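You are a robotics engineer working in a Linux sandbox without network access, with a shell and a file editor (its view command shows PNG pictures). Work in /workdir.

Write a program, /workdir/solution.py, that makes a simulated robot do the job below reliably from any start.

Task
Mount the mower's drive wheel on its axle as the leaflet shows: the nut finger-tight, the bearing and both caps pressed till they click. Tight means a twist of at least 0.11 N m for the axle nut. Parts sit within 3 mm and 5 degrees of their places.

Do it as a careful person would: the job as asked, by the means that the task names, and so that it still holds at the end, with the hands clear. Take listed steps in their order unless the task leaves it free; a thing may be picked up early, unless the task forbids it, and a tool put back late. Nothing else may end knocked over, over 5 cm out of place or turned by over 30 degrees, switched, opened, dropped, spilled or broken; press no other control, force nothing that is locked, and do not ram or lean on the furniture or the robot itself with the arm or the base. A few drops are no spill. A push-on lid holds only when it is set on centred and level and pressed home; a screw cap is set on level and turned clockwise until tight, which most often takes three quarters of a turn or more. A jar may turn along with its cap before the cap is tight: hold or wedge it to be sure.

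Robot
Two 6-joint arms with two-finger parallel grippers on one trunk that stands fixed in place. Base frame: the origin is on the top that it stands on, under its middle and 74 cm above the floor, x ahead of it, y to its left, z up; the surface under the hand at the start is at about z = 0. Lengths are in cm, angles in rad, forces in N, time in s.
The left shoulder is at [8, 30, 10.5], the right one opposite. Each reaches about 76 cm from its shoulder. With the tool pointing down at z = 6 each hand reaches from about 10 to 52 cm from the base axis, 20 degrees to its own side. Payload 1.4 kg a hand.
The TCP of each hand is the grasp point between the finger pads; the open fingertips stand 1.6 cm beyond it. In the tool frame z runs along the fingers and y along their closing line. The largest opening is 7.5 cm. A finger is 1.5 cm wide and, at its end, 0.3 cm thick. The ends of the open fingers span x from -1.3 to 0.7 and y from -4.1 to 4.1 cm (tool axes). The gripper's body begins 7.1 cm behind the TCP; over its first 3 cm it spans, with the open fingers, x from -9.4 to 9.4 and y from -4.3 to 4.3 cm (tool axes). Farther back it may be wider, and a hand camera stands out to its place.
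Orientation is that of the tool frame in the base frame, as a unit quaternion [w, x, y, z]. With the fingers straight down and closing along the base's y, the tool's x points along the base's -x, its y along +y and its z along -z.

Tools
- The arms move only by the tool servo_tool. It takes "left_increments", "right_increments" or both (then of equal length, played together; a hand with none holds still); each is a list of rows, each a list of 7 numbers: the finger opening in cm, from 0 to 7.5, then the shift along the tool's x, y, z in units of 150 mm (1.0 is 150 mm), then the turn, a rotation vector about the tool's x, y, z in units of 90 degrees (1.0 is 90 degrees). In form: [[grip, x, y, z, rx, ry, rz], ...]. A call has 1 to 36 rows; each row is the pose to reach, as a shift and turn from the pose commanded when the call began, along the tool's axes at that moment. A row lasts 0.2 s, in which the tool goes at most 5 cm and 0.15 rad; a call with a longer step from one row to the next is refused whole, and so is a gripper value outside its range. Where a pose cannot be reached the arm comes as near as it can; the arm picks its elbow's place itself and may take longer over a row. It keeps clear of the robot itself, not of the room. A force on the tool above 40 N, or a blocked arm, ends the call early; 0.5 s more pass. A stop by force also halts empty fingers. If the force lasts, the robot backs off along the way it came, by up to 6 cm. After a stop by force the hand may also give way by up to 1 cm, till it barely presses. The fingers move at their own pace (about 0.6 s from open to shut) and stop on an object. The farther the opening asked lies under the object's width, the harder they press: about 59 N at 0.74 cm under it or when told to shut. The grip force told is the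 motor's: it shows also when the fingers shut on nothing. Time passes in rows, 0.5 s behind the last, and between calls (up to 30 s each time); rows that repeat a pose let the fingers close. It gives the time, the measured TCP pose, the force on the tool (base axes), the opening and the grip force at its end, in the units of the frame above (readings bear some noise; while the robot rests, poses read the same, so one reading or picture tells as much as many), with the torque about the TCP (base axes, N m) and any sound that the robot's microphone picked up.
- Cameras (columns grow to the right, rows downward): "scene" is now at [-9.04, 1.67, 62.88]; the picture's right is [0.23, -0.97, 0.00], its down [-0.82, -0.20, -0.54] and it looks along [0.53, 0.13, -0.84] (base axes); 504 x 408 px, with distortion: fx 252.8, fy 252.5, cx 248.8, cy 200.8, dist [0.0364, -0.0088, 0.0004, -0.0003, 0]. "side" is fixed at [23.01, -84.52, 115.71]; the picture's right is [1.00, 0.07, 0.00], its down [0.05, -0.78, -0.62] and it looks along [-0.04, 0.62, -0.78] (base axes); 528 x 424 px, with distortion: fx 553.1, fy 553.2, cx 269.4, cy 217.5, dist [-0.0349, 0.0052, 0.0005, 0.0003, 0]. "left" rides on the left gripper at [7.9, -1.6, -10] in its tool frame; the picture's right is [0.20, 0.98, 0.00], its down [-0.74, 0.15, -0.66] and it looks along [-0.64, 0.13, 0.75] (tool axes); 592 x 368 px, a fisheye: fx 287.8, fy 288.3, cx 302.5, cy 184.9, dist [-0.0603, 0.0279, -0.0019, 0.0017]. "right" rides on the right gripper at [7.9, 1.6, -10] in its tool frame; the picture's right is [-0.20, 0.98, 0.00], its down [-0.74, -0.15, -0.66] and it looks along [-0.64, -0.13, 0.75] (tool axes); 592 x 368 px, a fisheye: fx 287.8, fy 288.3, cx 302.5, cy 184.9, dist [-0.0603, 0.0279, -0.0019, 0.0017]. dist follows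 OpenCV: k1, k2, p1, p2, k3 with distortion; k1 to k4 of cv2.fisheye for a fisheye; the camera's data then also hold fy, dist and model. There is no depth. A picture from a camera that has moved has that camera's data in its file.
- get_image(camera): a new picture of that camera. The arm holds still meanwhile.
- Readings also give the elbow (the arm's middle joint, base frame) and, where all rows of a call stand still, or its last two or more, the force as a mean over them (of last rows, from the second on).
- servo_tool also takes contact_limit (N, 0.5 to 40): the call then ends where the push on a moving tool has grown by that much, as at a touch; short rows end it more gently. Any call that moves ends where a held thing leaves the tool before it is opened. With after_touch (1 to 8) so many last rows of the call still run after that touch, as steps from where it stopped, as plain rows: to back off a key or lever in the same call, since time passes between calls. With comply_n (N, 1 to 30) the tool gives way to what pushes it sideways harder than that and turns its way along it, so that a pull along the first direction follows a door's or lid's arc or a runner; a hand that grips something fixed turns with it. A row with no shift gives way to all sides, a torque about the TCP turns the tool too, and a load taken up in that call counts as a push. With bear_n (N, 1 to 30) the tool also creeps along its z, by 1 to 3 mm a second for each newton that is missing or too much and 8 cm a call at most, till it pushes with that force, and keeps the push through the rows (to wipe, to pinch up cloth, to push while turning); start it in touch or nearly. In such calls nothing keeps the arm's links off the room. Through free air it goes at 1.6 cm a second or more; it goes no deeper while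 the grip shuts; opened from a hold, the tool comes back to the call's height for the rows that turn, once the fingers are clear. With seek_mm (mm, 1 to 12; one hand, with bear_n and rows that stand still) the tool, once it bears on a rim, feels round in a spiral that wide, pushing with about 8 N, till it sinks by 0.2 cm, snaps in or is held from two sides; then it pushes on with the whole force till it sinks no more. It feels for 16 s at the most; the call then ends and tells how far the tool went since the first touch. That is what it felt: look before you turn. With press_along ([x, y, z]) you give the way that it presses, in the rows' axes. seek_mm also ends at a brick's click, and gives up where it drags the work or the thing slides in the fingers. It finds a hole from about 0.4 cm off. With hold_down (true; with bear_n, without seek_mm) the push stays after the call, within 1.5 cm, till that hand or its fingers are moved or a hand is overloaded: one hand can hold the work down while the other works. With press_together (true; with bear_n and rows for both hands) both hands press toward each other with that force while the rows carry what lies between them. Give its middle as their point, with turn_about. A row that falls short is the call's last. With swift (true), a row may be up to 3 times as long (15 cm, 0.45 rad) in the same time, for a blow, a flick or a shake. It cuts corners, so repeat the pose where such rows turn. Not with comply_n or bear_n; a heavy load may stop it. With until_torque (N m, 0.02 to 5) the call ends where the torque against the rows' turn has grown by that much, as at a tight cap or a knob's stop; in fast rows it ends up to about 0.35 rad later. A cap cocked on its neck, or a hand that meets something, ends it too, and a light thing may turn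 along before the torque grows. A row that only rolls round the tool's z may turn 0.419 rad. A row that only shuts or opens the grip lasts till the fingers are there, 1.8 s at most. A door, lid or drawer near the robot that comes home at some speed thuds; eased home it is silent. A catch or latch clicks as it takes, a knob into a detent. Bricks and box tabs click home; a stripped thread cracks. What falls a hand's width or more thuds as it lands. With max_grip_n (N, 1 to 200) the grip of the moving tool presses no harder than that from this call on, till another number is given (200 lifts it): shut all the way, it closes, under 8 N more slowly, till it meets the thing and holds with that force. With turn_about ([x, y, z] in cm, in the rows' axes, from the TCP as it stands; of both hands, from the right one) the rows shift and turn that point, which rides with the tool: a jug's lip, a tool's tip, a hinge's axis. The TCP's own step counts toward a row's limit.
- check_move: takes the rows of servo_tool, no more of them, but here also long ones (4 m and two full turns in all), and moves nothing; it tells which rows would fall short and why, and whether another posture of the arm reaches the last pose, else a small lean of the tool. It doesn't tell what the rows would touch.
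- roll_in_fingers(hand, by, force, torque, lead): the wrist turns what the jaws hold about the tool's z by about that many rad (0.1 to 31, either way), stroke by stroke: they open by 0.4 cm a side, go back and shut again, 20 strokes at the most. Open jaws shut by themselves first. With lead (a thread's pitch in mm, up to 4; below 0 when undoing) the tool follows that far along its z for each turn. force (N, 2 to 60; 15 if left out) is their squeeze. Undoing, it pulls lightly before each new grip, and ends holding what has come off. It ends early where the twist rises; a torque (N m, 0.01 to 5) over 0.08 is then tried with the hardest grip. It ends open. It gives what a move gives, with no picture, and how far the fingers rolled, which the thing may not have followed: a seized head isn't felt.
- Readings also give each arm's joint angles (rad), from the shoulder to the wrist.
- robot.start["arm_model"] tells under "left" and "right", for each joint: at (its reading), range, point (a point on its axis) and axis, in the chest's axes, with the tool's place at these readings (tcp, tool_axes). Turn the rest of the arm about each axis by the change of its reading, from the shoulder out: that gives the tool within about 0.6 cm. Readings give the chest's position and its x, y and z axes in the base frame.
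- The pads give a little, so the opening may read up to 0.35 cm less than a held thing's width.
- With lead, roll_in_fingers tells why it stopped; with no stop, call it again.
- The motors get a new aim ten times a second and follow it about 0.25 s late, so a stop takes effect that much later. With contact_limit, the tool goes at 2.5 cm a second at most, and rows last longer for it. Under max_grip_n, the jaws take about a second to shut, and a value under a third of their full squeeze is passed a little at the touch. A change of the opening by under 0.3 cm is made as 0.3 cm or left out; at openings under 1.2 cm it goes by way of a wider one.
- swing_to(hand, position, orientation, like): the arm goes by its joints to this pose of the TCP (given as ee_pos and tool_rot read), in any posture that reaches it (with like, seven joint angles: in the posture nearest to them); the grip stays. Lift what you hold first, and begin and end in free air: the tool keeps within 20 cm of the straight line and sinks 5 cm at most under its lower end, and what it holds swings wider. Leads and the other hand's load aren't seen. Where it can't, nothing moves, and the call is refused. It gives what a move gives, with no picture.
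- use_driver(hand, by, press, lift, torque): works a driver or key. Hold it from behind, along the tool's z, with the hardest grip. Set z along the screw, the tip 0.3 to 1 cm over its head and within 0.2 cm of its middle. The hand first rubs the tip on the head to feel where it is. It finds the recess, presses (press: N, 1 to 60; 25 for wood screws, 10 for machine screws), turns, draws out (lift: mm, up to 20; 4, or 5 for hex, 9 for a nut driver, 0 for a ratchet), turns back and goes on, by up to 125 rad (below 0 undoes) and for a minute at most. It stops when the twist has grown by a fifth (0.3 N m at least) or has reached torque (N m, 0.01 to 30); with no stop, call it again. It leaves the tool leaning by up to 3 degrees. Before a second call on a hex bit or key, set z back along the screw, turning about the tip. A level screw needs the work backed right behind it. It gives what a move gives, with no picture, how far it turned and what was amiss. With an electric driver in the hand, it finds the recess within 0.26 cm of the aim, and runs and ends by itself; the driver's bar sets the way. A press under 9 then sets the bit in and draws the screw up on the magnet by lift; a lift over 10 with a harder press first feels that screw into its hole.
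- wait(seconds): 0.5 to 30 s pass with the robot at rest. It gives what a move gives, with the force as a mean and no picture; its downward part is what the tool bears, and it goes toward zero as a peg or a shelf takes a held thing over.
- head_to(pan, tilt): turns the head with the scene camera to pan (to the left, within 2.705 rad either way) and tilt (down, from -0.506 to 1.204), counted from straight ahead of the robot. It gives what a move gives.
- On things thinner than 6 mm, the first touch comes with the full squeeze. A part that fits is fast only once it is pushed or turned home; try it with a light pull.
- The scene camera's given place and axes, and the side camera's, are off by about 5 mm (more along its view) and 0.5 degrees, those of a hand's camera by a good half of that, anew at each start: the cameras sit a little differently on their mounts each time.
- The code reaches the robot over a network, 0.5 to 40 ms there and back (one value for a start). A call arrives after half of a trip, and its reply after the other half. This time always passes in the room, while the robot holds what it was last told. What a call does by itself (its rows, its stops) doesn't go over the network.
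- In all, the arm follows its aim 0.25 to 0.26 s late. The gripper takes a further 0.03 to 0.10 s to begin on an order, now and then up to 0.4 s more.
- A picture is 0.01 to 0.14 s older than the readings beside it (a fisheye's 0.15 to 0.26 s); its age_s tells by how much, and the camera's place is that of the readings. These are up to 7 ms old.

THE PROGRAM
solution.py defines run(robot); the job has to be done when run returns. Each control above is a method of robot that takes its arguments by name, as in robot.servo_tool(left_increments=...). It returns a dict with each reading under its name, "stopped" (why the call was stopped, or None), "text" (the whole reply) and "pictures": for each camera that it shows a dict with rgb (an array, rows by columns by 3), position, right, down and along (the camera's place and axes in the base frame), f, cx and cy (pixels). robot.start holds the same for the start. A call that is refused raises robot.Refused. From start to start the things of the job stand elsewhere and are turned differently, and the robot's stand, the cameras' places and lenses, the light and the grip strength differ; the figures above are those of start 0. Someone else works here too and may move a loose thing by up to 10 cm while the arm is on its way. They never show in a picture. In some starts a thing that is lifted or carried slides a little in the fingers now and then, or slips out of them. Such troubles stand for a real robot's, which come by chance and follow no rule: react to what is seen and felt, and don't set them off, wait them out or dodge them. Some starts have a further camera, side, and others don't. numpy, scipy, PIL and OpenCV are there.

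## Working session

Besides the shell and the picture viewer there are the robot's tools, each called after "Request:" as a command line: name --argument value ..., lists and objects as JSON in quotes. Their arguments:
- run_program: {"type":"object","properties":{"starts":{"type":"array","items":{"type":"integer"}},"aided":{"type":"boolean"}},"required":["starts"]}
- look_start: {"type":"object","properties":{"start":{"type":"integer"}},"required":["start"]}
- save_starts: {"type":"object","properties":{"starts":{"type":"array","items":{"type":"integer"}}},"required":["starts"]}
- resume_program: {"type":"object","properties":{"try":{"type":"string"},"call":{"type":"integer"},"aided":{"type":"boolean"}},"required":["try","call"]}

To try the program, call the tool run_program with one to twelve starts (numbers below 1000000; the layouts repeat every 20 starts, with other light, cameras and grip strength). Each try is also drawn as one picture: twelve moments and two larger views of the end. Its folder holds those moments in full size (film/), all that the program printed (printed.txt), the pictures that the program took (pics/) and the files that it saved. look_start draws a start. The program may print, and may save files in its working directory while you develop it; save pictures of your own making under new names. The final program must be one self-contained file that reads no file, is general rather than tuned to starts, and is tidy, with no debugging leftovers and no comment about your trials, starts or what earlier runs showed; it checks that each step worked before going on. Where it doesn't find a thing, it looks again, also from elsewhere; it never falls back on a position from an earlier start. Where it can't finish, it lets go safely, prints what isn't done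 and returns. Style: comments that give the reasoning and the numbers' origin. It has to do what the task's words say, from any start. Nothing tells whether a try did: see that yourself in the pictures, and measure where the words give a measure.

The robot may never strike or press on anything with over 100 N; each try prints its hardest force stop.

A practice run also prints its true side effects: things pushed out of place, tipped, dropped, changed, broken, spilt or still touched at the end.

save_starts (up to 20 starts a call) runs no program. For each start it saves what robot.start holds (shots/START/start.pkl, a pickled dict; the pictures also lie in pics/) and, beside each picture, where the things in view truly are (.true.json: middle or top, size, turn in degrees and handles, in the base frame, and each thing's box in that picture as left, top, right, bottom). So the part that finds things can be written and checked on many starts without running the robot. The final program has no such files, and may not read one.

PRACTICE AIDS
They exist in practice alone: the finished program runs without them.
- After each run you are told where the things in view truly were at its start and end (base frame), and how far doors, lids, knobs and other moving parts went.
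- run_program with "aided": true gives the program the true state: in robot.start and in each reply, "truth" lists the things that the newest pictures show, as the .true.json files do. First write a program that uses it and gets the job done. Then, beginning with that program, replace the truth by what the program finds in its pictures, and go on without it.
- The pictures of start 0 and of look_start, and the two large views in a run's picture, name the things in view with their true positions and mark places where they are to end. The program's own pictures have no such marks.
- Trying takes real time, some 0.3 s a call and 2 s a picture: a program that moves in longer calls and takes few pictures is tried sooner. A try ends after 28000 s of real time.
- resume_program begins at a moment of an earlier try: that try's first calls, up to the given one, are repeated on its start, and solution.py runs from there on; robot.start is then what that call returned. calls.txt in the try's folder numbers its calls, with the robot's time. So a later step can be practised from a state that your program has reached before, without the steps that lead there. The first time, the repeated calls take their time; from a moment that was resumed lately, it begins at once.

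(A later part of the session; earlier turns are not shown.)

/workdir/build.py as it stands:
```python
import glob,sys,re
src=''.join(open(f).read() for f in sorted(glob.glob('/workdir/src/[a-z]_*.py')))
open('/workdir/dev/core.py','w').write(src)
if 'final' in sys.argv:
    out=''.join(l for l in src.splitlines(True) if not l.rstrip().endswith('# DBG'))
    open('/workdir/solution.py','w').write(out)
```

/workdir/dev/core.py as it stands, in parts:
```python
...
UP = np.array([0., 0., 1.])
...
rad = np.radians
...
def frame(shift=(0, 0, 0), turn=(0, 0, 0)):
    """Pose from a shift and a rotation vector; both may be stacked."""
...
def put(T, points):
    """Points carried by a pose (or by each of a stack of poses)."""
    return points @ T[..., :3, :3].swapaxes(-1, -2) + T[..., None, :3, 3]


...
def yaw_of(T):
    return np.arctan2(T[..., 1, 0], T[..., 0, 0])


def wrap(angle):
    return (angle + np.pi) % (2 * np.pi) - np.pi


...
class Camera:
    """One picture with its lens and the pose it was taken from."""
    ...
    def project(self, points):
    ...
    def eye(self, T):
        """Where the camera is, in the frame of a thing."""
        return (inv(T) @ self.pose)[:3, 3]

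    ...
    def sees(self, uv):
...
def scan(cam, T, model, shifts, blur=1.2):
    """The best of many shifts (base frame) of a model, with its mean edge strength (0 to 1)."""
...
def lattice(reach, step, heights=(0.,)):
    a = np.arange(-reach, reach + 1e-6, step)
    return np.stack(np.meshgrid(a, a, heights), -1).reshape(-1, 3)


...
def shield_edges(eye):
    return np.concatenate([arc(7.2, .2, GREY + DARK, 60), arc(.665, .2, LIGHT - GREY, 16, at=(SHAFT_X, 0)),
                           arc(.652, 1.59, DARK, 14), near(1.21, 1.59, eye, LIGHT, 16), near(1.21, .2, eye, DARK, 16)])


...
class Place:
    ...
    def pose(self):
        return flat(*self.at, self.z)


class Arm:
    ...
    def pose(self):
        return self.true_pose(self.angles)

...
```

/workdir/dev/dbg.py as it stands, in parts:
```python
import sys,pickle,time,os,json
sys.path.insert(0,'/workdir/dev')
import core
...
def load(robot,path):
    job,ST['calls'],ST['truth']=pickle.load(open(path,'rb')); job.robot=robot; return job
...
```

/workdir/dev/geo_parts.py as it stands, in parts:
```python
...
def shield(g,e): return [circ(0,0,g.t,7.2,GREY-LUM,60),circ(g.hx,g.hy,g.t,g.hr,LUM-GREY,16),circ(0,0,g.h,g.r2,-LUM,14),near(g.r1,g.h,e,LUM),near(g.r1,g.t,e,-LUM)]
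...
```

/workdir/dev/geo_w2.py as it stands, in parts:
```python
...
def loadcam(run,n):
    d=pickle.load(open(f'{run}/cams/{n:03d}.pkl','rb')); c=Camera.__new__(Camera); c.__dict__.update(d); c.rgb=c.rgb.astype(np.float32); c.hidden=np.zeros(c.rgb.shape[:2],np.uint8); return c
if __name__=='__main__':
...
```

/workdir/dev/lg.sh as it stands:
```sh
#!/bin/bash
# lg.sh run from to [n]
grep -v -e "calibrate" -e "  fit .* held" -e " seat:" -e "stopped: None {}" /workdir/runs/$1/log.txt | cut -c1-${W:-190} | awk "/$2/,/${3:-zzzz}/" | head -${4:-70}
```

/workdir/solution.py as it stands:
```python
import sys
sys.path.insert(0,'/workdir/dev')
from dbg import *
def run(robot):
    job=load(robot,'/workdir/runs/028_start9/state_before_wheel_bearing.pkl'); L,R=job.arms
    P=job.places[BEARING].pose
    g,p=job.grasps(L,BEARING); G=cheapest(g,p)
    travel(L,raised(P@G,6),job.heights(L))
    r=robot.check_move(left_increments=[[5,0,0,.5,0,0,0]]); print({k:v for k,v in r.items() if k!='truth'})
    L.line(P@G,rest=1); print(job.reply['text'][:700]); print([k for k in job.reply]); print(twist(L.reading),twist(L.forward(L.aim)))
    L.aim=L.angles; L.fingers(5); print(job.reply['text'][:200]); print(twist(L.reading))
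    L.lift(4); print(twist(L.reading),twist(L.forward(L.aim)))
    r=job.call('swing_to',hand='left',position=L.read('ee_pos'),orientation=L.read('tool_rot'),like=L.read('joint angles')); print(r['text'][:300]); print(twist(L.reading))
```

```bash
cd /workdir; python3 - <<'E'
import pickle,numpy as np
s=pickle.load(open('shots/0/start.pkl','rb'))
for side in ('left','right'):
    m=s['arm_model'][side]
    print(side); 
    for k in m: print(' ',k,np.round(np.array(m[k]),3).tolist())
E
cat runs/031*/printed.txt | head -60; cat runs/030*/printed.txt | head -40
```

```text
left
  at [0.009, 0.442, 0.0, 1.326, 1.396, 1.565, 0.01]
  range [[-2.583, 3.019], [-1.536, 2.059], [0.0, 0.0], [0.035, 3.054], [-1.536, 1.536], [0.035, 3.107], [-2.059, 2.059]]
  point [[6.0, 30.0, -4.09], [8.0, 29.98, 0.0], [8.0, 29.98, 0.0], [19.29, 29.88, 23.87], [44.49, 29.65, 24.95], [48.27, 29.62, 17.46], [44.24, 29.64, 14.02]]
  axis [[0.0, 0.0, -1.0], [0.009, 1.0, 0.0], [0.0, 0.0, 0.0], [0.009, 1.0, 0.0], [0.009, 1.0, 0.0], [1.0, -0.009, -0.023], [0.023, 0.005, 1.0]]
{'stopped': None, 'text': "left hand would fall short: row 1 (row 1: the arm would meet the robot's body; short by 4.2 cm and 0.0 rad; no clear posture reaches the last pose from here)", 'left hand would fall short': "row 1 (row 1: the arm would meet the robot's body; short by 4.2 cm and 0.0 rad; no clear posture reaches the last pose from here)", 'pictures': {}}
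time_s: 332.7
left_ee_pos: [9.96, -20.0, 8.39]
left_tool_rot: [0.241, 0.747, 0.547, -0.292]
left_force: [0.3, -1.1, 2.8]
left_torque: [0.07, 0.01, -0.01]
left_opening: 7.5
left_gripper_force: 0.1
left_joint angles: [1.433, 0.412, 0.0, 1.634, 0.356, 1.304, -0.342]
left_elbow: [7.7, 17.51, 34.71]
left hand out of reach, approached as far as the arm can: row 3 (row 3: the arm would meet the robot's body; short by 0.7 cm and 0.0 rad)
right_ee_pos: [24.92, -30.43, 14.86]
right_tool_rot: [-0.013, -0.004, 1.0, 0.003]
right_force: [-0.5, -0.6, -0.5]
right_torque: [-0.05, -0.02, -0.02]
right_opening: 3.76
right_gripper_force: 0.1
right_joint angles: [-0.023, -0.122, 0.0, 1.852, 1.438, 1.564, -0.031]

['stopped', 'text', 'time_s', 'left_ee_pos', 'left_tool_rot', 'left_force', 'left_torque', 'left_opening', 'left_gripper_force', 'left_joint angles', 'left_elbow', 'left hand out of reach, approached as far as the arm can', 'right_ee_pos', 'right_tool_rot', 'right_force', 'right_torque', 'right_opening', 'right_gripper_force', 'right_joint angles', 'right_elbow', "left joints allow a turn about the tool's z of", 'chest position', 'chest axes', 'head pan, tilt', 'pictures']
[  9.96  -20.      8.39    2.043   1.496  -0.799] [  9.665 -19.99    4.005   2.053   1.496  -0.795]
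time_s: 334.0
left_ee_pos: [9.87, -19.94, 8.12]
left_tool_rot: [0.241, 0.748, 0.546, -0.291]
left_force: [0.4, 1.7, 1.0]
left_mean force: [0.06, 0.83, 0.62]
left_torque: [0.01, 0.0, 0.02]
left_opening
[  9.87  -19.94    8.12    2.046   1.493  -0.796]
[  9.94  -19.78   10.51    2.061   1.509  -0.789] [  9.948 -19.863  12.107   2.046   1.493  -0.796]
time_s: 336.9
left_ee_pos: [9.98, -19.77, 10.46]
left_tool_rot: [0.232, 0.75, 0.55, -0.285]
left_force: [0.0, 0.6, -0.9]
left_torque: [0.01, 0.0, -0.04]
left_opening: 5.0
left_gripper_force: 0.1
left_joint angles: [1.433, 0.405, 0.0, 1.548, 0.475, 1.306, -0.344]
left_elbow: [7.7, 17.71, 34.8]
right_
[  9.98  -19.77   10.46    2.061   1.512  -0.783]Traceback (most recent call last):
    return bound(*args, **kwds)
numpy._core._exceptions._UFuncOutputCastingError: Cannot cast ufunc 'multiply' output from dtype('float64') to dtype('bool') with casting rule 'same_kind'

During handling of the above exception, another exception occurred:

Traceback (most recent call last):
  File "<stdin>", line 6, in <module>
numpy._core._exceptions._UFuncOutputCastingError: Cannot cast ufunc 'multiply' output from dtype('float64') to dtype('bool') with casting rule 'same_kind'
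```

```bash
cd /workdir; python3 - <<'E'
import pickle,numpy as np
s=pickle.load(open('shots/0/start.pkl','rb'))
for side in ('left','right'):
    m=s['arm_model'][side]
    print(side); 
    for k in m: print(' ',k,m[k])
E
ls runs/028_start0/fits | grep -i shield | head -30; dev/lg.sh 028_start0 "saved before_dust" "saved before_pinion_gear" 120
```

```text
left
  at [0.0089, 0.44192, 0.0, 1.32628, 1.39609, 1.56539, 0.01012]
  range [[-2.58309, 3.01942], [-1.53589, 2.05949], [0.0, 0.0], [0.03491, 3.05433], [-1.53589, 1.53589], [0.03491, 3.10669], [-2.05949, 2.05949]]
  point [[6.0, 30.0, -4.09], [8.0, 29.98, 0.0], [8.0, 29.98, 0.0], [19.29, 29.88, 23.87], [44.49, 29.65, 24.95], [48.27, 29.62, 17.46], [44.24, 29.64, 14.02]]
  axis [[0.0, 0.0, -1.0], [0.009, 1.0, 0.0], [0.0, 0.0, 0.0], [0.009, 1.0, 0.0], [0.009, 1.0, 0.0], [0.9997, -0.009, -0.0226], [0.0226, 0.0052, 0.9997]]
  slides [False, False, False, False, False, False, False]
  tcp [39.55, 29.57, 1.03]
  tool_axes [[-0.9997, -0.0011, 0.0227], [-0.0013, 1.0, -0.0052], [-0.0226, -0.0052, -0.9997]]
right
  at [0.0082, 0.45797, 0.0, 1.28282, 1.42611, 1.56451, 0.00873]
  range [[-2.58309, 3.01942], [-1.53589, 2.05949], [0.0, 0.0], [0.03491, 3.05433], [-1.53589, 1.53589], [0.03491, 3.10669], [-2.05949, 2.05949]]
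  point [[6.0, -30.0, -4.09], [8.0, -29.98, 0.0], [8.0, -29.98, 0.0], [19.67, -29.89, 23.68], [44.83, -29.68, 25.45], [48.59, -29.65, 17.95], [44.56, -29.66, 14.53]]
  axis [[0.0, 0.0, 1.0], [-0.0082, 1.0, 0.0], [0.0, 0.0, 0.0], [-0.0082, 1.0, 0.0], [-0.0082, 1.0, 0.0], [-0.9996, -0.0082, 0.0253], [-0.0253, 0.0061, -0.9997]]
  slides [False, False, False, False, False, False, False]
  tcp [39.83, -29.58, 1.54]
  tool_axes [[-0.9997, 0.0005, 0.0253], [0.0006, 1.0, 0.0061], [-0.0253, 0.0061, -0.9997]]
031_dust_shield.png
032_dust_shield.png
033_held_dust_shield.png
034_held_dust_shield.png
035_held_dust_shield.png
036_dust_shield.png
037_dust_shield.png
038_held_dust_shield.png
039_held_dust_shield.png
040_held_dust_shield.png
042_held_dust_shield.png
044_held_dust_shield.png
046_held_dust_shield.png
048_held_dust_shield.png
050_seated_dust_shield.png
051_dust_shield.png
052_dust_shield.png
053_held_dust_shield.png
054_held_dust_shield.png
055_held_dust_shield.png
057_held_dust_shield.png
060_seated_dust_shield.png
[74 141s] == saved before_dust_shield at call 74 real 153
[74 141s] choose dust shield [None, (37, 'left', False), (17, 'right', False)]
[74 141s]   travel left 13 [[11.2, 49.3, 15.0]]
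[75 144s]   travel right 59 [[11.2, -49.3, 15.0], [39.1, -22.3, 8.0], [44.2, -21.2, 6.2]]
[77 149s]   fit 31 pic 31 dust shield: share 0.88 seen 0.90 [ 44.56 -21.61  -0.16  -0.38  -0.9    4.75]
[77 149s] choose dust shield [(17, 'right', False)]
[77 149s]   travel right 3 [[44.5, -21.5, 4.9]]
[80 154s]   settled 1 [ 0.07 -0.14  0.17  0.16  0.42  0.21] lag [-2.8  7.9  4.8 -4.5  4.4  1.5]
[81 154s]   fit 32 pic 32 dust shield: share 0.83 seen 0.91 [ 44.68 -21.71  -0.13  -0.4   -0.46   5.13]
[83 157s]   settled 1 [ 0.01 -0.03 -0.03  0.02 -0.1  -0.1 ] lag [-4.1 10.3  5.7 -4.1  5.6 -1.2]
[85 158s]   load moved [ 0.04  0.   -0.12 -0.08 -0.2   0.23] opening 2.32
[87 161s]   load moved [ 0.01 -0.   -0.   -0.07 -0.    0.6 ] opening 2.32
[87 161s]   travel right 65 [[44.5, -21.5, 4.9], [13.6, 3.1, 12.0], [14.9, 9.0, 4.5]]
[90 168s]   load moved [-0.01  0.01  0.    0.01 -0.05 -1.01] opening 2.32
[91 169s]   lower 1.30 at [ 0.1  -0.    1.63  0.17 -0.21 -0.58] F [-0.6, 0.9, 0.7]
[92 171s]   lower 0.60 at [ 0.1   0.04  0.83  0.28 -0.32 -0.12] F [1.3, -1.0, 1.6]
[93 173s]   lower -0.30 at [ 0.13  0.12 -0.08  0.4  -0.2  -0.12] F [0.4, -0.5, 3.2]
[95 176s]   travel right 95 [[13.6, 3.1, 8.0], [11.2, -49.3, 15.0], [11.2, -49.3, 15.0]]
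[97 184s] choose dust shield [(3, 'left', True)]
[97 184s]   travel left 69 [[11.2, 49.3, 15.0], [14.4, 10.8, 12.0], [15.1, 9.1, 6.1]]
[100 190s]   fit 36 pic 36 dust shield: share 0.73 seen 0.93 [ 15.32   8.47   0.05  -0.46   0.44 140.86]
[100 190s] choose dust shield [(7, 'left', True)]
[100 190s]   travel left 11 [[15.3, 8.5, 4.8]]
[102 197s]   settled 0 [ 0.03  0.12  0.23 -0.37  0.04 -0.65] lag [0. 0. 0. 0. 0. 0.]
[103 197s]   fit 37 pic 37 dust shield: share 0.82 seen 0.88 [ 15.41   8.53  -0.03  -0.15  -0.42 139.35]
[105 199s]   settled 1 [-0.02  0.01 -0.01 -0.32 -0.01 -0.17] lag [-1.   5.1  6.  -5.2  1.7  2.9]
[107 201s]   load moved [ 0.02 -0.01 -0.07  0.07  0.14 -0.78] opening 2.47
[109 203s]   load moved [-0.01  0.   -0.01 -0.14 -0.32  0.69] opening 2.47
[109 203s]   travel left 42 [[15.4, 8.5, 12.0], [28.1, 16.2, 15.5], [28.1, 16.2, 12.7]]
[112 210s]   load moved [-0.01  0.    0.01  0.06  0.07  0.39] opening 2.47
[112 210s]   seat moved [ 0.09  0.    0.01 -0.01  0.   -0.03] 8
[113 212s]   lower 7.94 at [-0.06 -0.05  7.99  0.08  0.09  0.16] F [1.2, -1.1, 0.5]
[114 213s]   lower 7.49 at [-0.06 -0.    7.51  0.12  0.24 -0.16] F [0.3, -1.8, -0.4]
[115 214s]   lower 7.14 at [ 0.07  0.    7.16 -0.02  0.02 -0.16] F [0.0, -1.4, 0.7]
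[116 214s]   load moved [ 0.   -0.01  0.01  0.31 -0.01  0.27] opening 2.47
[116 214s]   seat moved [ 0.13 -0.02 -0.03  0.06  0.03  0.01] 14
[117 215s]   lower 6.84 at [ 0.06  0.    6.65  0.19 -0.05  0.11] F [0.8, -1.9, 0.1]
[118 216s]   lower 6.59 at [ 0.02 -0.    6.53  0.29  0.01  0.11] F [1.8, -2.1, 1.4]
[119 217s]   lower 6.14 at [-0.1   0.03  6.12  0.05  0.4   0.1 ] F [2.0, -2.4, 0.4]
[120 218s]   lower 5.14 at [-0.04 -0.02  5.25 -0.18  0.12  0.1 ] F [1.4, -1.0, 1.4]
[121 220s]   lower 3.61 at [ 0.03 -0.09  3.96 -0.55 -0.37  0.09] F [0.2, -0.2, 1.6]
[122 222s]   lower 2.61 at [ 0.04 -0.08  2.7  -0.55 -0.37 -0.  ] F [-0.2, -0.8, 1.5]
[123 224s]   lower 2.01 at [ 0.04 -0.08  2.22 -0.42 -0.15 -0.  ] F [0.2, -0.1, 3.1]
[124 225s]   lower 1.01 at [ 0.11 -0.08  2.11 -0.32 -0.75  0.1 ] F [-1.4, -2.1, 9.4]
[125 228s]   rub 0 0.04 at [ 0.15 -0.07  2.07 -0.14 -1.05 -0.57] F [-1.3, -2.1, 9.0]
[127 234s]   rub 0 0.10 at [ 0.13 -0.13  2.03 -0.49 -1.14 -1.34] F [-3.3, 0.8, 8.4]
[127 234s] TROUBLE dust shield the dust shield does not slide on
[129 238s]   travel left 4 [[28.2, 16.1, 12.0], [28.1, 16.2, 12.7], [28.1, 16.2, 12.7]]
[131 239s]   load moved [ 0.    0.02  0.    0.61 -0.76  0.48] opening 2.47
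[131 239s]   seat moved [ 0.08  0.    0.04  0.03 -0.02 -0.02] 10
[132 241s]   lower 7.94 at [ 0.05 -0.05  8.19 -0.16 -0.35 -0.03] F [0.0, -1.1, 1.1]
[133 243s]   lower 7.49 at [-0.   -0.03  7.56 -0.06 -0.29 -0.03] F [-0.2, -0.5, 1.4]
[134 244s]   lower 7.14 at [ 0.    0.04  7.21 -0.04  0.11  0.06] F [-0.3, 0.1, 1.8]
[135 244s]   load moved [-0.   -0.01  0.    0.09 -0.03  0.5 ] opening 2.47
[135 244s]   seat moved [ 0.1  -0.02 -0.01  0.15  0.07  0.15] 13
[136 244s]   lower 6.84 at [ 0.01 -0.02  6.82  0.25  0.21  0.31] F [-0.6, -0.5, 1.1]
[137 246s]   lower 6.59 at [ 0.01 -0.06  6.45  0.15  0.14  0.05] F [0.3, -0.7, 1.0]
[138 246s]   lower 6.14 at [-0.    0.03  6.05  0.25  0.2   0.05] F [0.8, -0.4, 0.5]
[139 248s]   lower 5.14 at [-0.07  0.07  5.12  0.24  0.2  -0.  ] F [0.5, -1.0, 0.4]
[140 250s]   lower 3.61 at [ 0.   -0.11  3.62 -0.29 -0.25 -0.2 ] F [-0.1, 1.2, 0.5]
[141 252s]   lower 2.61 at [ 0.06 -0.03  2.76 -0.29 -0.25 -0.1 ] F [-0.4, -0.8, 1.1]
[142 253s]   lower 2.01 at [ 0.06 -0.04  2.21 -0.23 -0.35 -0.1 ] F [-2.1, 0.9, 2.3]
[143 255s]   lower 1.01 at [ 0.11 -0.05  2.16 -0.37 -0.57 -0.1 ] F [-0.7, -1.4, 9.5]
[144 258s]   rub 0 0.04 at [ 0.13 -0.08  2.09 -0.45 -0.89 -0.61] F [-2.5, 0.1, 8.0]
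[146 264s]   rub 0 0.10 at [ 0.12 -0.14  2.   -0.65 -1.02 -1.54] F [-3.5, -1.3, 8.7]
[146 264s] TROUBLE dust shield the dust shield does not slide on
[148 267s]   travel left 40 [[28.2, 16.1, 15.5], [15.0, 9.0, 12.0], [15.0, 9.0, 4.5]]
[150 271s]   load moved [ 0.02  0.04  0.01  1.5  -1.23 -0.84] opening 2.47
[151 273s]   lower 1.30 at [ 0.02 -0.03  1.31  0.22 -0.28 -0.15] F [-0.9, -1.8, 0.4]
[152 275s]   lower 0.60 at [-0.01 -0.03  0.77 -0.27  0.08 -0.16] F [-1.0, -1.1, 0.6]
[153 276s]   lower -0.30 at [-0.04 -0.04 -0.01 -0.37  0.02 -0.16] F [-1.7, -0.9, 2.5]
[155 279s]   travel left 28 [[15.0, 9.1, 12.0], [28.1, 16.2, 13.5], [28.1, 16.2, 13.5]]
[157 284s]   seat moved [0.04 0.06 0.01 0.07 0.06 0.16] 136
[157 284s]   fit 50 pic 45 seated dust shield: share 0.34 seen 0.98 [28.48 15.76  2.26  0.41  0.6   0.08]
[157 284s]   seated [ 0.33 -0.46 -0.03  0.35  0.54 -0.33]
[157 284s] choose dust shield [(3, 'left', True)]
[157 284s]   travel left 25 [[28.1, 16.2, 13.5], [15.0, 9.0, 8.0], [15.0, 9.0, 6.1]]
[159 287s]   fit 51 pic 46 dust shield: share 0.91 seen 0.89 [  14.92    9.05    0.03   -0.03   -0.64 -140.55]
[159 287s] choose dust shield [(5, 'left', True)]
[159 287s]   travel left 3 [[15.0, 9.0, 6.1], [14.9, 9.1, 4.8], [14.9, 9.1, 4.8]]
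[162 292s]   settled 1 [ 0.04  0.05  0.14 -0.07  0.28  0.42] lag [ 0.9  3.4  6.5 -5.9  0.8 -4.9]
[163 292s]   fit 52 pic 47 dust shield: share 0.75 seen 0.89 [  14.97    9.04   -0.01   -0.15   -0.35 -140.85]
[164 294s]   settled 0 [-0.07 -0.    0.07 -0.01  0.1  -0.07] lag [ 0.9  3.4  6.5 -5.9  0.8 -4.9]
[166 295s]   load moved [ 0.02  0.05 -0.07  0.36 -0.24 -0.32] opening 2.47
[168 297s]   load moved [-0.01 -0.    0.01 -0.06 -0.11 -0.39] opening 2.47
[168 297s]   travel left 37 [[14.9, 9.1, 12.0], [28.1, 16.2, 15.5], [28.1, 16.2, 12.8]]
[171 305s]   load moved [-0.    0.01 -0.02  0.08 -0.03 -0.08] opening 2.47
[171 305s]   seat moved [ 0.06 -0.   -0.02  0.01  0.02  0.06] 6
[172 306s]   lower 7.94 at [ 0.01  0.05  7.96  0.5   0.28 -0.52] F [3.8, -2.4, 0.9]
[173 307s]   lower 7.49 at [-0.02  0.08  7.45  0.39  0.05 -0.11] F [2.5, -2.2, -0.2]
[174 308s]   lower 7.14 at [ 0.06  0.01  7.2   0.14 -0.01 -0.12] F [1.2, -1.9, 1.1]
[175 308s]   load moved [ 0.   -0.01  0.    0.39  0.08  0.23] opening 2.47
[175 308s]   seat moved [ 0.06  0.    0.03 -0.02 -0.01  0.05] 5
[176 309s]   lower 6.84 at [-0.01  0.03  6.78  0.05  0.12  0.43] F [2.9, -2.4, 2.2]
[177 310s]   lower 6.59 at [ 0.01 -0.02  6.65  0.04 -0.05 -0.06] F [1.2, -1.5, 1.0]
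[178 311s]   lower 6.14 at [-0.02  0.05  6.14 -0.26  0.14 -0.06] F [1.1, -2.4, 0.6]
[179 312s]   lower 5.14 at [-0.03 -0.03  5.17 -0.3  -0.18 -0.06] F [1.1, -0.4, 0.9]
[180 314s]   lower 3.61 at [-0.01 -0.12  3.81 -0.73 -0.38 -0.07] F [0.0, -0.5, 1.3]
[181 316s]   lower 2.61 at [-0.02 -0.15  2.72 -0.64 -0.3  -0.23] F [0.6, 0.1, 1.1]
[182 318s]   lower 2.01 at [-0.02 -0.07  1.99 -0.41  0.33  0.42] F [-0.8, -0.1, 0.0]
[183 319s]   lower 1.01 at [ 0.02 -0.11  1.08 -0.36  0.09  0.35] F [-0.2, 0.9, 0.1]
[184 321s]   lower -0.60 at [ 0.07 -0.07 -0.05 -0.38 -0.07  0.42] F [0.0, 0.0, 5.3]
[186 325s]   travel left 14 [[28.2, 16.1, 12.0], [28.1, 16.2, 13.5], [28.1, 16.2, 13.5]]
[188 330s]   seat moved [-0.06 -0.03  0.03  0.13  0.11 -0.23] 124
[188 330s]   fit 60 pic 52 seated dust shield: share 0.83 seen 0.93 [28.05 16.18  2.29 -0.12 -0.5   2.55]
[188 330s]   seated [-0.    0.05 -0.02 -0.25 -0.61  2.52]
[188 330s] == saved before_pinion_gear at call 188 real 329
```

```bash
cd /workdir; python3 build.py; cat > dev/hole.py <<'E'
import sys,glob,pickle; sys.path.insert(0,'/workdir/dev')
from dbg import *
def getcam(run,n):
    d=pickle.load(open(f'{run}/cams/{n:03d}.pkl','rb')); c=Camera.__new__(Camera); c.__dict__.update(d); c.rgb=c.rgb.astype(np.float32); return c
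for run in sorted(glob.glob('/workdir/runs/02[78]_*')):
    for f in sorted(glob.glob(run+'/fits/*shield.png')):
        n,tag,rel,hid,share=pickle.load(open(f[:f.rindex('/')+4]+'.pkl','rb'))
        cam=getcam(run,n); cam.hidden=hid.astype(np.uint8); T=cam.pose@rel
        m=shield_edges(cam.eye(T))[60:76]
        a=np.arange(0,360,3); sc=np.array([scan(cam,P,m,lattice(.14,.07))[0] for P in T@frame(turn=np.outer(rad(a),UP))])
        vis=np.array([cam.sees(cam.project(put(P,m[:,:3]))).mean() for P in T@frame(turn=np.outer(rad(a),UP))])
        b=sc.argmax(); far_=np.abs((a-a[b]+180)%360-180)>25
        rel_=np.degrees(wrap(yaw_of(T)+rad(a)-yaw_of(cam.tool)))
        print(run[-11:],f[f.rindex('/')+1:-4].ljust(26),'best',a[b],round(sc[b],2),'vis',round(vis[b],2),'2nd',round(sc[far_].max(),2),'hidden at',[int(x) for x in sorted(rel_[vis<.6])][::3])
E
python3 dev/hole.py
```

```text
Traceback (most recent call last):
  File "/workdir/dev/hole.py", line 13, in <module>
    rel_=np.degrees(wrap(yaw_of(T)+rad(a)-yaw_of(cam.tool)))
                                                 ^^^^^^^^
AttributeError: 'Camera' object has no attribute 'tool'
```

```bash
cd /workdir; sed -i 's/yaw_of(cam.tool)/yaw_of(cam.pose@inv(MOUNTS[cam.side]))/' dev/hole.py; python3 dev/hole.py | cut -c1-200
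```

```text
/027_start3 026_dust_shield            best 357 0.42 vis 1.0 2nd 0.37 hidden at [133, 142, 151]
/027_start3 027_dust_shield            best 0 0.98 vis 1.0 2nd 0.08 hidden at []
/027_start3 028_dust_shield            best 0 0.99 vis 1.0 2nd 0.08 hidden at [-139, -130, -121, 139, 148]
/027_start3 029_held_dust_shield       best 357 0.98 vis 1.0 2nd 0.13 hidden at [-160, -151, -142, -133, 145, 154, 163, 172]
/027_start3 030_held_dust_shield       best 357 0.97 vis 1.0 2nd 0.17 hidden at [-158, -149, -140, -131, 147, 156, 165]
/027_start3 031_held_dust_shield       best 357 0.7 vis 1.0 2nd 0.1 hidden at [-157, -148, -139, -130, 148, 157, 166]
/027_start3 032_dust_shield            best 0 0.96 vis 1.0 2nd 0.07 hidden at [-140, -131, -122, 129, 138, 147]
/027_start3 033_dust_shield            best 357 0.68 vis 0.94 2nd 0.06 hidden at [-143, -134, -125, -116, 126, 135, 144]
/027_start3 034_held_dust_shield       best 0 0.97 vis 1.0 2nd 0.07 hidden at [-162, -153, -144, -135, -126, 131, 140, 149, 158, 167]
/027_start3 035_held_dust_shield       best 348 0.15 vis 1.0 2nd 0.12 hidden at [-161, -152, -143, -134, -125, 132, 141, 150, 159, 168]
/027_start3 036_held_dust_shield       best 0 0.9 vis 1.0 2nd 0.07 hidden at [-162, -153, -144, -135, -126, 131, 140, 149, 158, 167]
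/027_start3 038_held_dust_shield       best 0 0.89 vis 1.0 2nd 0.08 hidden at [-162, -153, -144, -135, -126, 131, 140, 149, 158, 167]
/027_start3 041_seated_dust_shield     best 15 0.16 vis 1.0 2nd 0.08 hidden at []
/028_start0 031_dust_shield            best 0 0.48 vis 1.0 2nd 0.11 hidden at [-144, -135, -126, 122, 131, 140]
/028_start0 032_dust_shield            best 0 0.32 vis 1.0 2nd 0.13 hidden at [-149, -140, -131, -122, 117, 126, 135, 144]
/028_start0 033_held_dust_shield       best 0 0.32 vis 1.0 2nd 0.08 hidden at [-173, -164, -155, -146, -137, 123, 132, 141, 150, 159]
/028_start0 034_held_dust_shield       best 87 0.1 vis 1.0 2nd 0.1 hidden at [-173, -164, -155, -146, -137, 123, 132, 141, 150, 159]
/028_start0 035_held_dust_shield       best 0 0.76 vis 1.0 2nd 0.1 hidden at [-174, -165, -156, -147, -138, 122, 131, 140, 149, 158]
/028_start0 036_dust_shield            best 63 0.14 vis 1.0 2nd 0.13 hidden at [-131, -122, -113, 129, 138, 147]
/028_start0 037_dust_shield            best 222 0.86 vis 1.0 2nd 0.12 hidden at [-142, -133, -124, -115, 124, 133, 142, 151]
/028_start0 038_held_dust_shield       best 63 0.1 vis 1.0 2nd 0.08 hidden at [-162, -153, -144, -135, -126, -117, 140, 149, 158, 167]
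/028_start0 039_held_dust_shield       best 36 0.1 vis 1.0 2nd 0.09 hidden at [-162, -153, -144, -135, -126, 134, 143, 152, 161, 170]
/028_start0 040_held_dust_shield       best 39 0.12 vis 1.0 2nd 0.12 hidden at [-161, -152, -143, -134, -125, 135, 144, 153, 162, 171]
/028_start0 042_held_dust_shield       best 72 0.11 vis 1.0 2nd 0.1 hidden at [-161, -152, -143, -134, -125, 135, 144, 153, 162, 171]
/028_start0 044_held_dust_shield       best 39 0.11 vis 1.0 2nd 0.11 hidden at [-161, -152, -143, -134, -125, 135, 144, 153, 162, 171]
/028_start0 046_held_dust_shield       best 36 0.11 vis 1.0 2nd 0.1 hidden at [-160, -151, -142, -133, -124, 136, 145, 154, 163, 172]
/028_start0 048_held_dust_shield       best 354 0.11 vis 1.0 2nd 0.11 hidden at [-161, -152, -143, -134, -125, 135, 144, 153, 162, 171]
/028_start0 050_seated_dust_shield     best 27 0.35 vis 1.0 2nd 0.34 hidden at []
/028_start0 051_dust_shield            best 0 0.92 vis 1.0 2nd 0.1 hidden at [-131, 132, 141, 150]
/028_start0 052_dust_shield            best 0 0.89 vis 1.0 2nd 0.11 hidden at [-141, -132, -123, -114, 125, 134, 143, 152]
/028_start0 053_held_dust_shield       best 0 0.94 vis 1.0 2nd 0.1 hidden at [-162, -153, -144, -135, -126, -117, 140, 149, 158, 167]
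/028_start0 054_held_dust_shield       best 345 0.18 vis 1.0 2nd 0.15 hidden at [-162, -153, -144, -135, -126, -117, 140, 149, 158, 167]
/028_start0 055_held_dust_shield       best 0 0.86 vis 1.0 2nd 0.11 hidden at [-162, -153, -144, -135, -126, -117, 140, 149, 158, 167]
/028_start0 057_held_dust_shield       best 0 0.84 vis 1.0 2nd 0.11 hidden at [-162, -153, -144, -135, -126, -117, 140, 149, 158, 167]
/028_start0 060_seated_dust_shield     best 342 0.13 vis 1.0 2nd 0.12 hidden at []
/028_start1 036_dust_shield            best 0 0.65 vis 1.0 2nd 0.07 hidden at [-109, -100, 139, 148, 157, 166]
/028_start1 037_dust_shield            best 0 0.61 vis 1.0 2nd 0.07 hidden at [-138, -129, -120, -111, 131, 140, 149]
/028_start1 038_held_dust_shield       best 0 0.33 vis 0.69 2nd 0.07 hidden at [-160, -151, -142, -133, -124, 139, 148, 157, 166, 175]
/028_start1 039_held_dust_shield       best 0 0.36 vis 0.75 2nd 0.07 hidden at [-159, -150, -141, -132, -123, 140, 149, 158, 167, 176]
/028_start1 040_held_dust_shield       best 0 0.8 vis 0.75 2nd 0.08 hidden at [-161, -152, -143, -134, -125, 138, 147, 156, 165, 174]
/028_start1 042_held_dust_shield       best 0 0.77 vis 0.75 2nd 0.07 hidden at [-162, -153, -144, -135, -126, 137, 146, 155, 164, 173]
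/028_start1 045_seated_dust_shield     best 15 0.08 vis 1.0 2nd 0.06 hidden at []
028_start12 031_dust_shield            best 0 0.94 vis 1.0 2nd 0.06 hidden at [-139, -130, -121, -112, 124, 133, 142]
028_start12 032_dust_shield            best 0 0.94 vis 1.0 2nd 0.09 hidden at [-153, -144, -135, -126, 116, 125, 134]
028_start12 033_held_dust_shield       best 0 0.89 vis 1.0 2nd 0.11 hidden at [-176, -167, -158, -149, -140, 123, 132, 141, 150, 159]
028_start12 034_held_dust_shield       best 357 0.37 vis 1.0 2nd 0.09 hidden at [-177, -168, -159, -150, -141, 119, 128, 137, 146, 155]
028_start12 035_held_dust_shield       best 0 0.94 vis 1.0 2nd 0.06 hidden at [-177, -168, -159, -150, -141, 119, 128, 137, 146, 155]
028_start12 037_held_dust_shield       best 0 0.94 vis 1.0 2nd 0.07 hidden at [-177, -168, -159, -150, -141, 119, 128, 137, 146, 155]
028_start12 040_seated_dust_shield     best 309 0.1 vis 1.0 2nd 0.07 hidden at []
/028_start9 031_dust_shield            best 0 0.77 vis 1.0 2nd 0.08 hidden at [-165, -156, -147]
/028_start9 032_dust_shield            best 0 0.6 vis 1.0 2nd 0.1 hidden at [-152, -143, -134, 108, 117, 126, 135]
/028_start9 033_held_dust_shield       best 3 0.4 vis 0.81 2nd 0.09 hidden at [-175, -166, -157, -148, -139, 121, 130, 139, 148, 157]
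/028_start9 034_held_dust_shield       best 0 0.16 vis 0.62 2nd 0.12 hidden at [-176, -167, -158, -149, -140, 120, 129, 138, 147, 156]
/028_start9 035_held_dust_shield       best 0 0.64 vis 0.69 2nd 0.1 hidden at [-174, -165, -156, -147, -138, 122, 131, 140, 149, 158]
/028_start9 036_dust_shield            best 0 0.28 vis 1.0 2nd 0.08 hidden at [-126, -117, -108, 125, 134, 143, 152]
/028_start9 037_dust_shield            best 0 0.19 vis 1.0 2nd 0.09 hidden at [-141, -132, -123, -114, 125, 134, 143, 152]
/028_start9 038_held_dust_shield       best 177 0.08 vis 1.0 2nd 0.07 hidden at [-162, -153, -144, -135, -126, 134, 143, 152, 161, 170]
/028_start9 039_held_dust_shield       best 135 0.08 vis 1.0 2nd 0.07 hidden at [-162, -153, -144, -135, -126, 134, 143, 152, 161, 170]
/028_start9 040_held_dust_shield       best 357 0.1 vis 0.06 2nd 0.1 hidden at [-162, -153, -144, -135, -126, 134, 143, 152, 161, 170]
/028_start9 042_held_dust_shield       best 180 0.11 vis 1.0 2nd 0.09 hidden at [-162, -153, -144, -135, -126, 134, 143, 152, 161, 170]
/028_start9 045_seated_dust_shield     best 93 0.13 vis 1.0 2nd 0.12 hidden at []
```

```bash
cd /workdir; python3 dev/mont.py runs/028_start9/fits/036_dust_shield.png runs/028_start9/fits/037_dust_shield.png runs/028_start9/fits/034_held_dust_shield.png runs/028_start0/fits/032_dust_shield.png runs/028_start0/fits/034_held_dust_shield.png runs/027_start3/fits/026_dust_shield.png -o /tmp/m.png -c 3; python3 -c "
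from PIL import Image; print(Image.open('/tmp/m.png').size)"
```

```text
(1515, 800)
```

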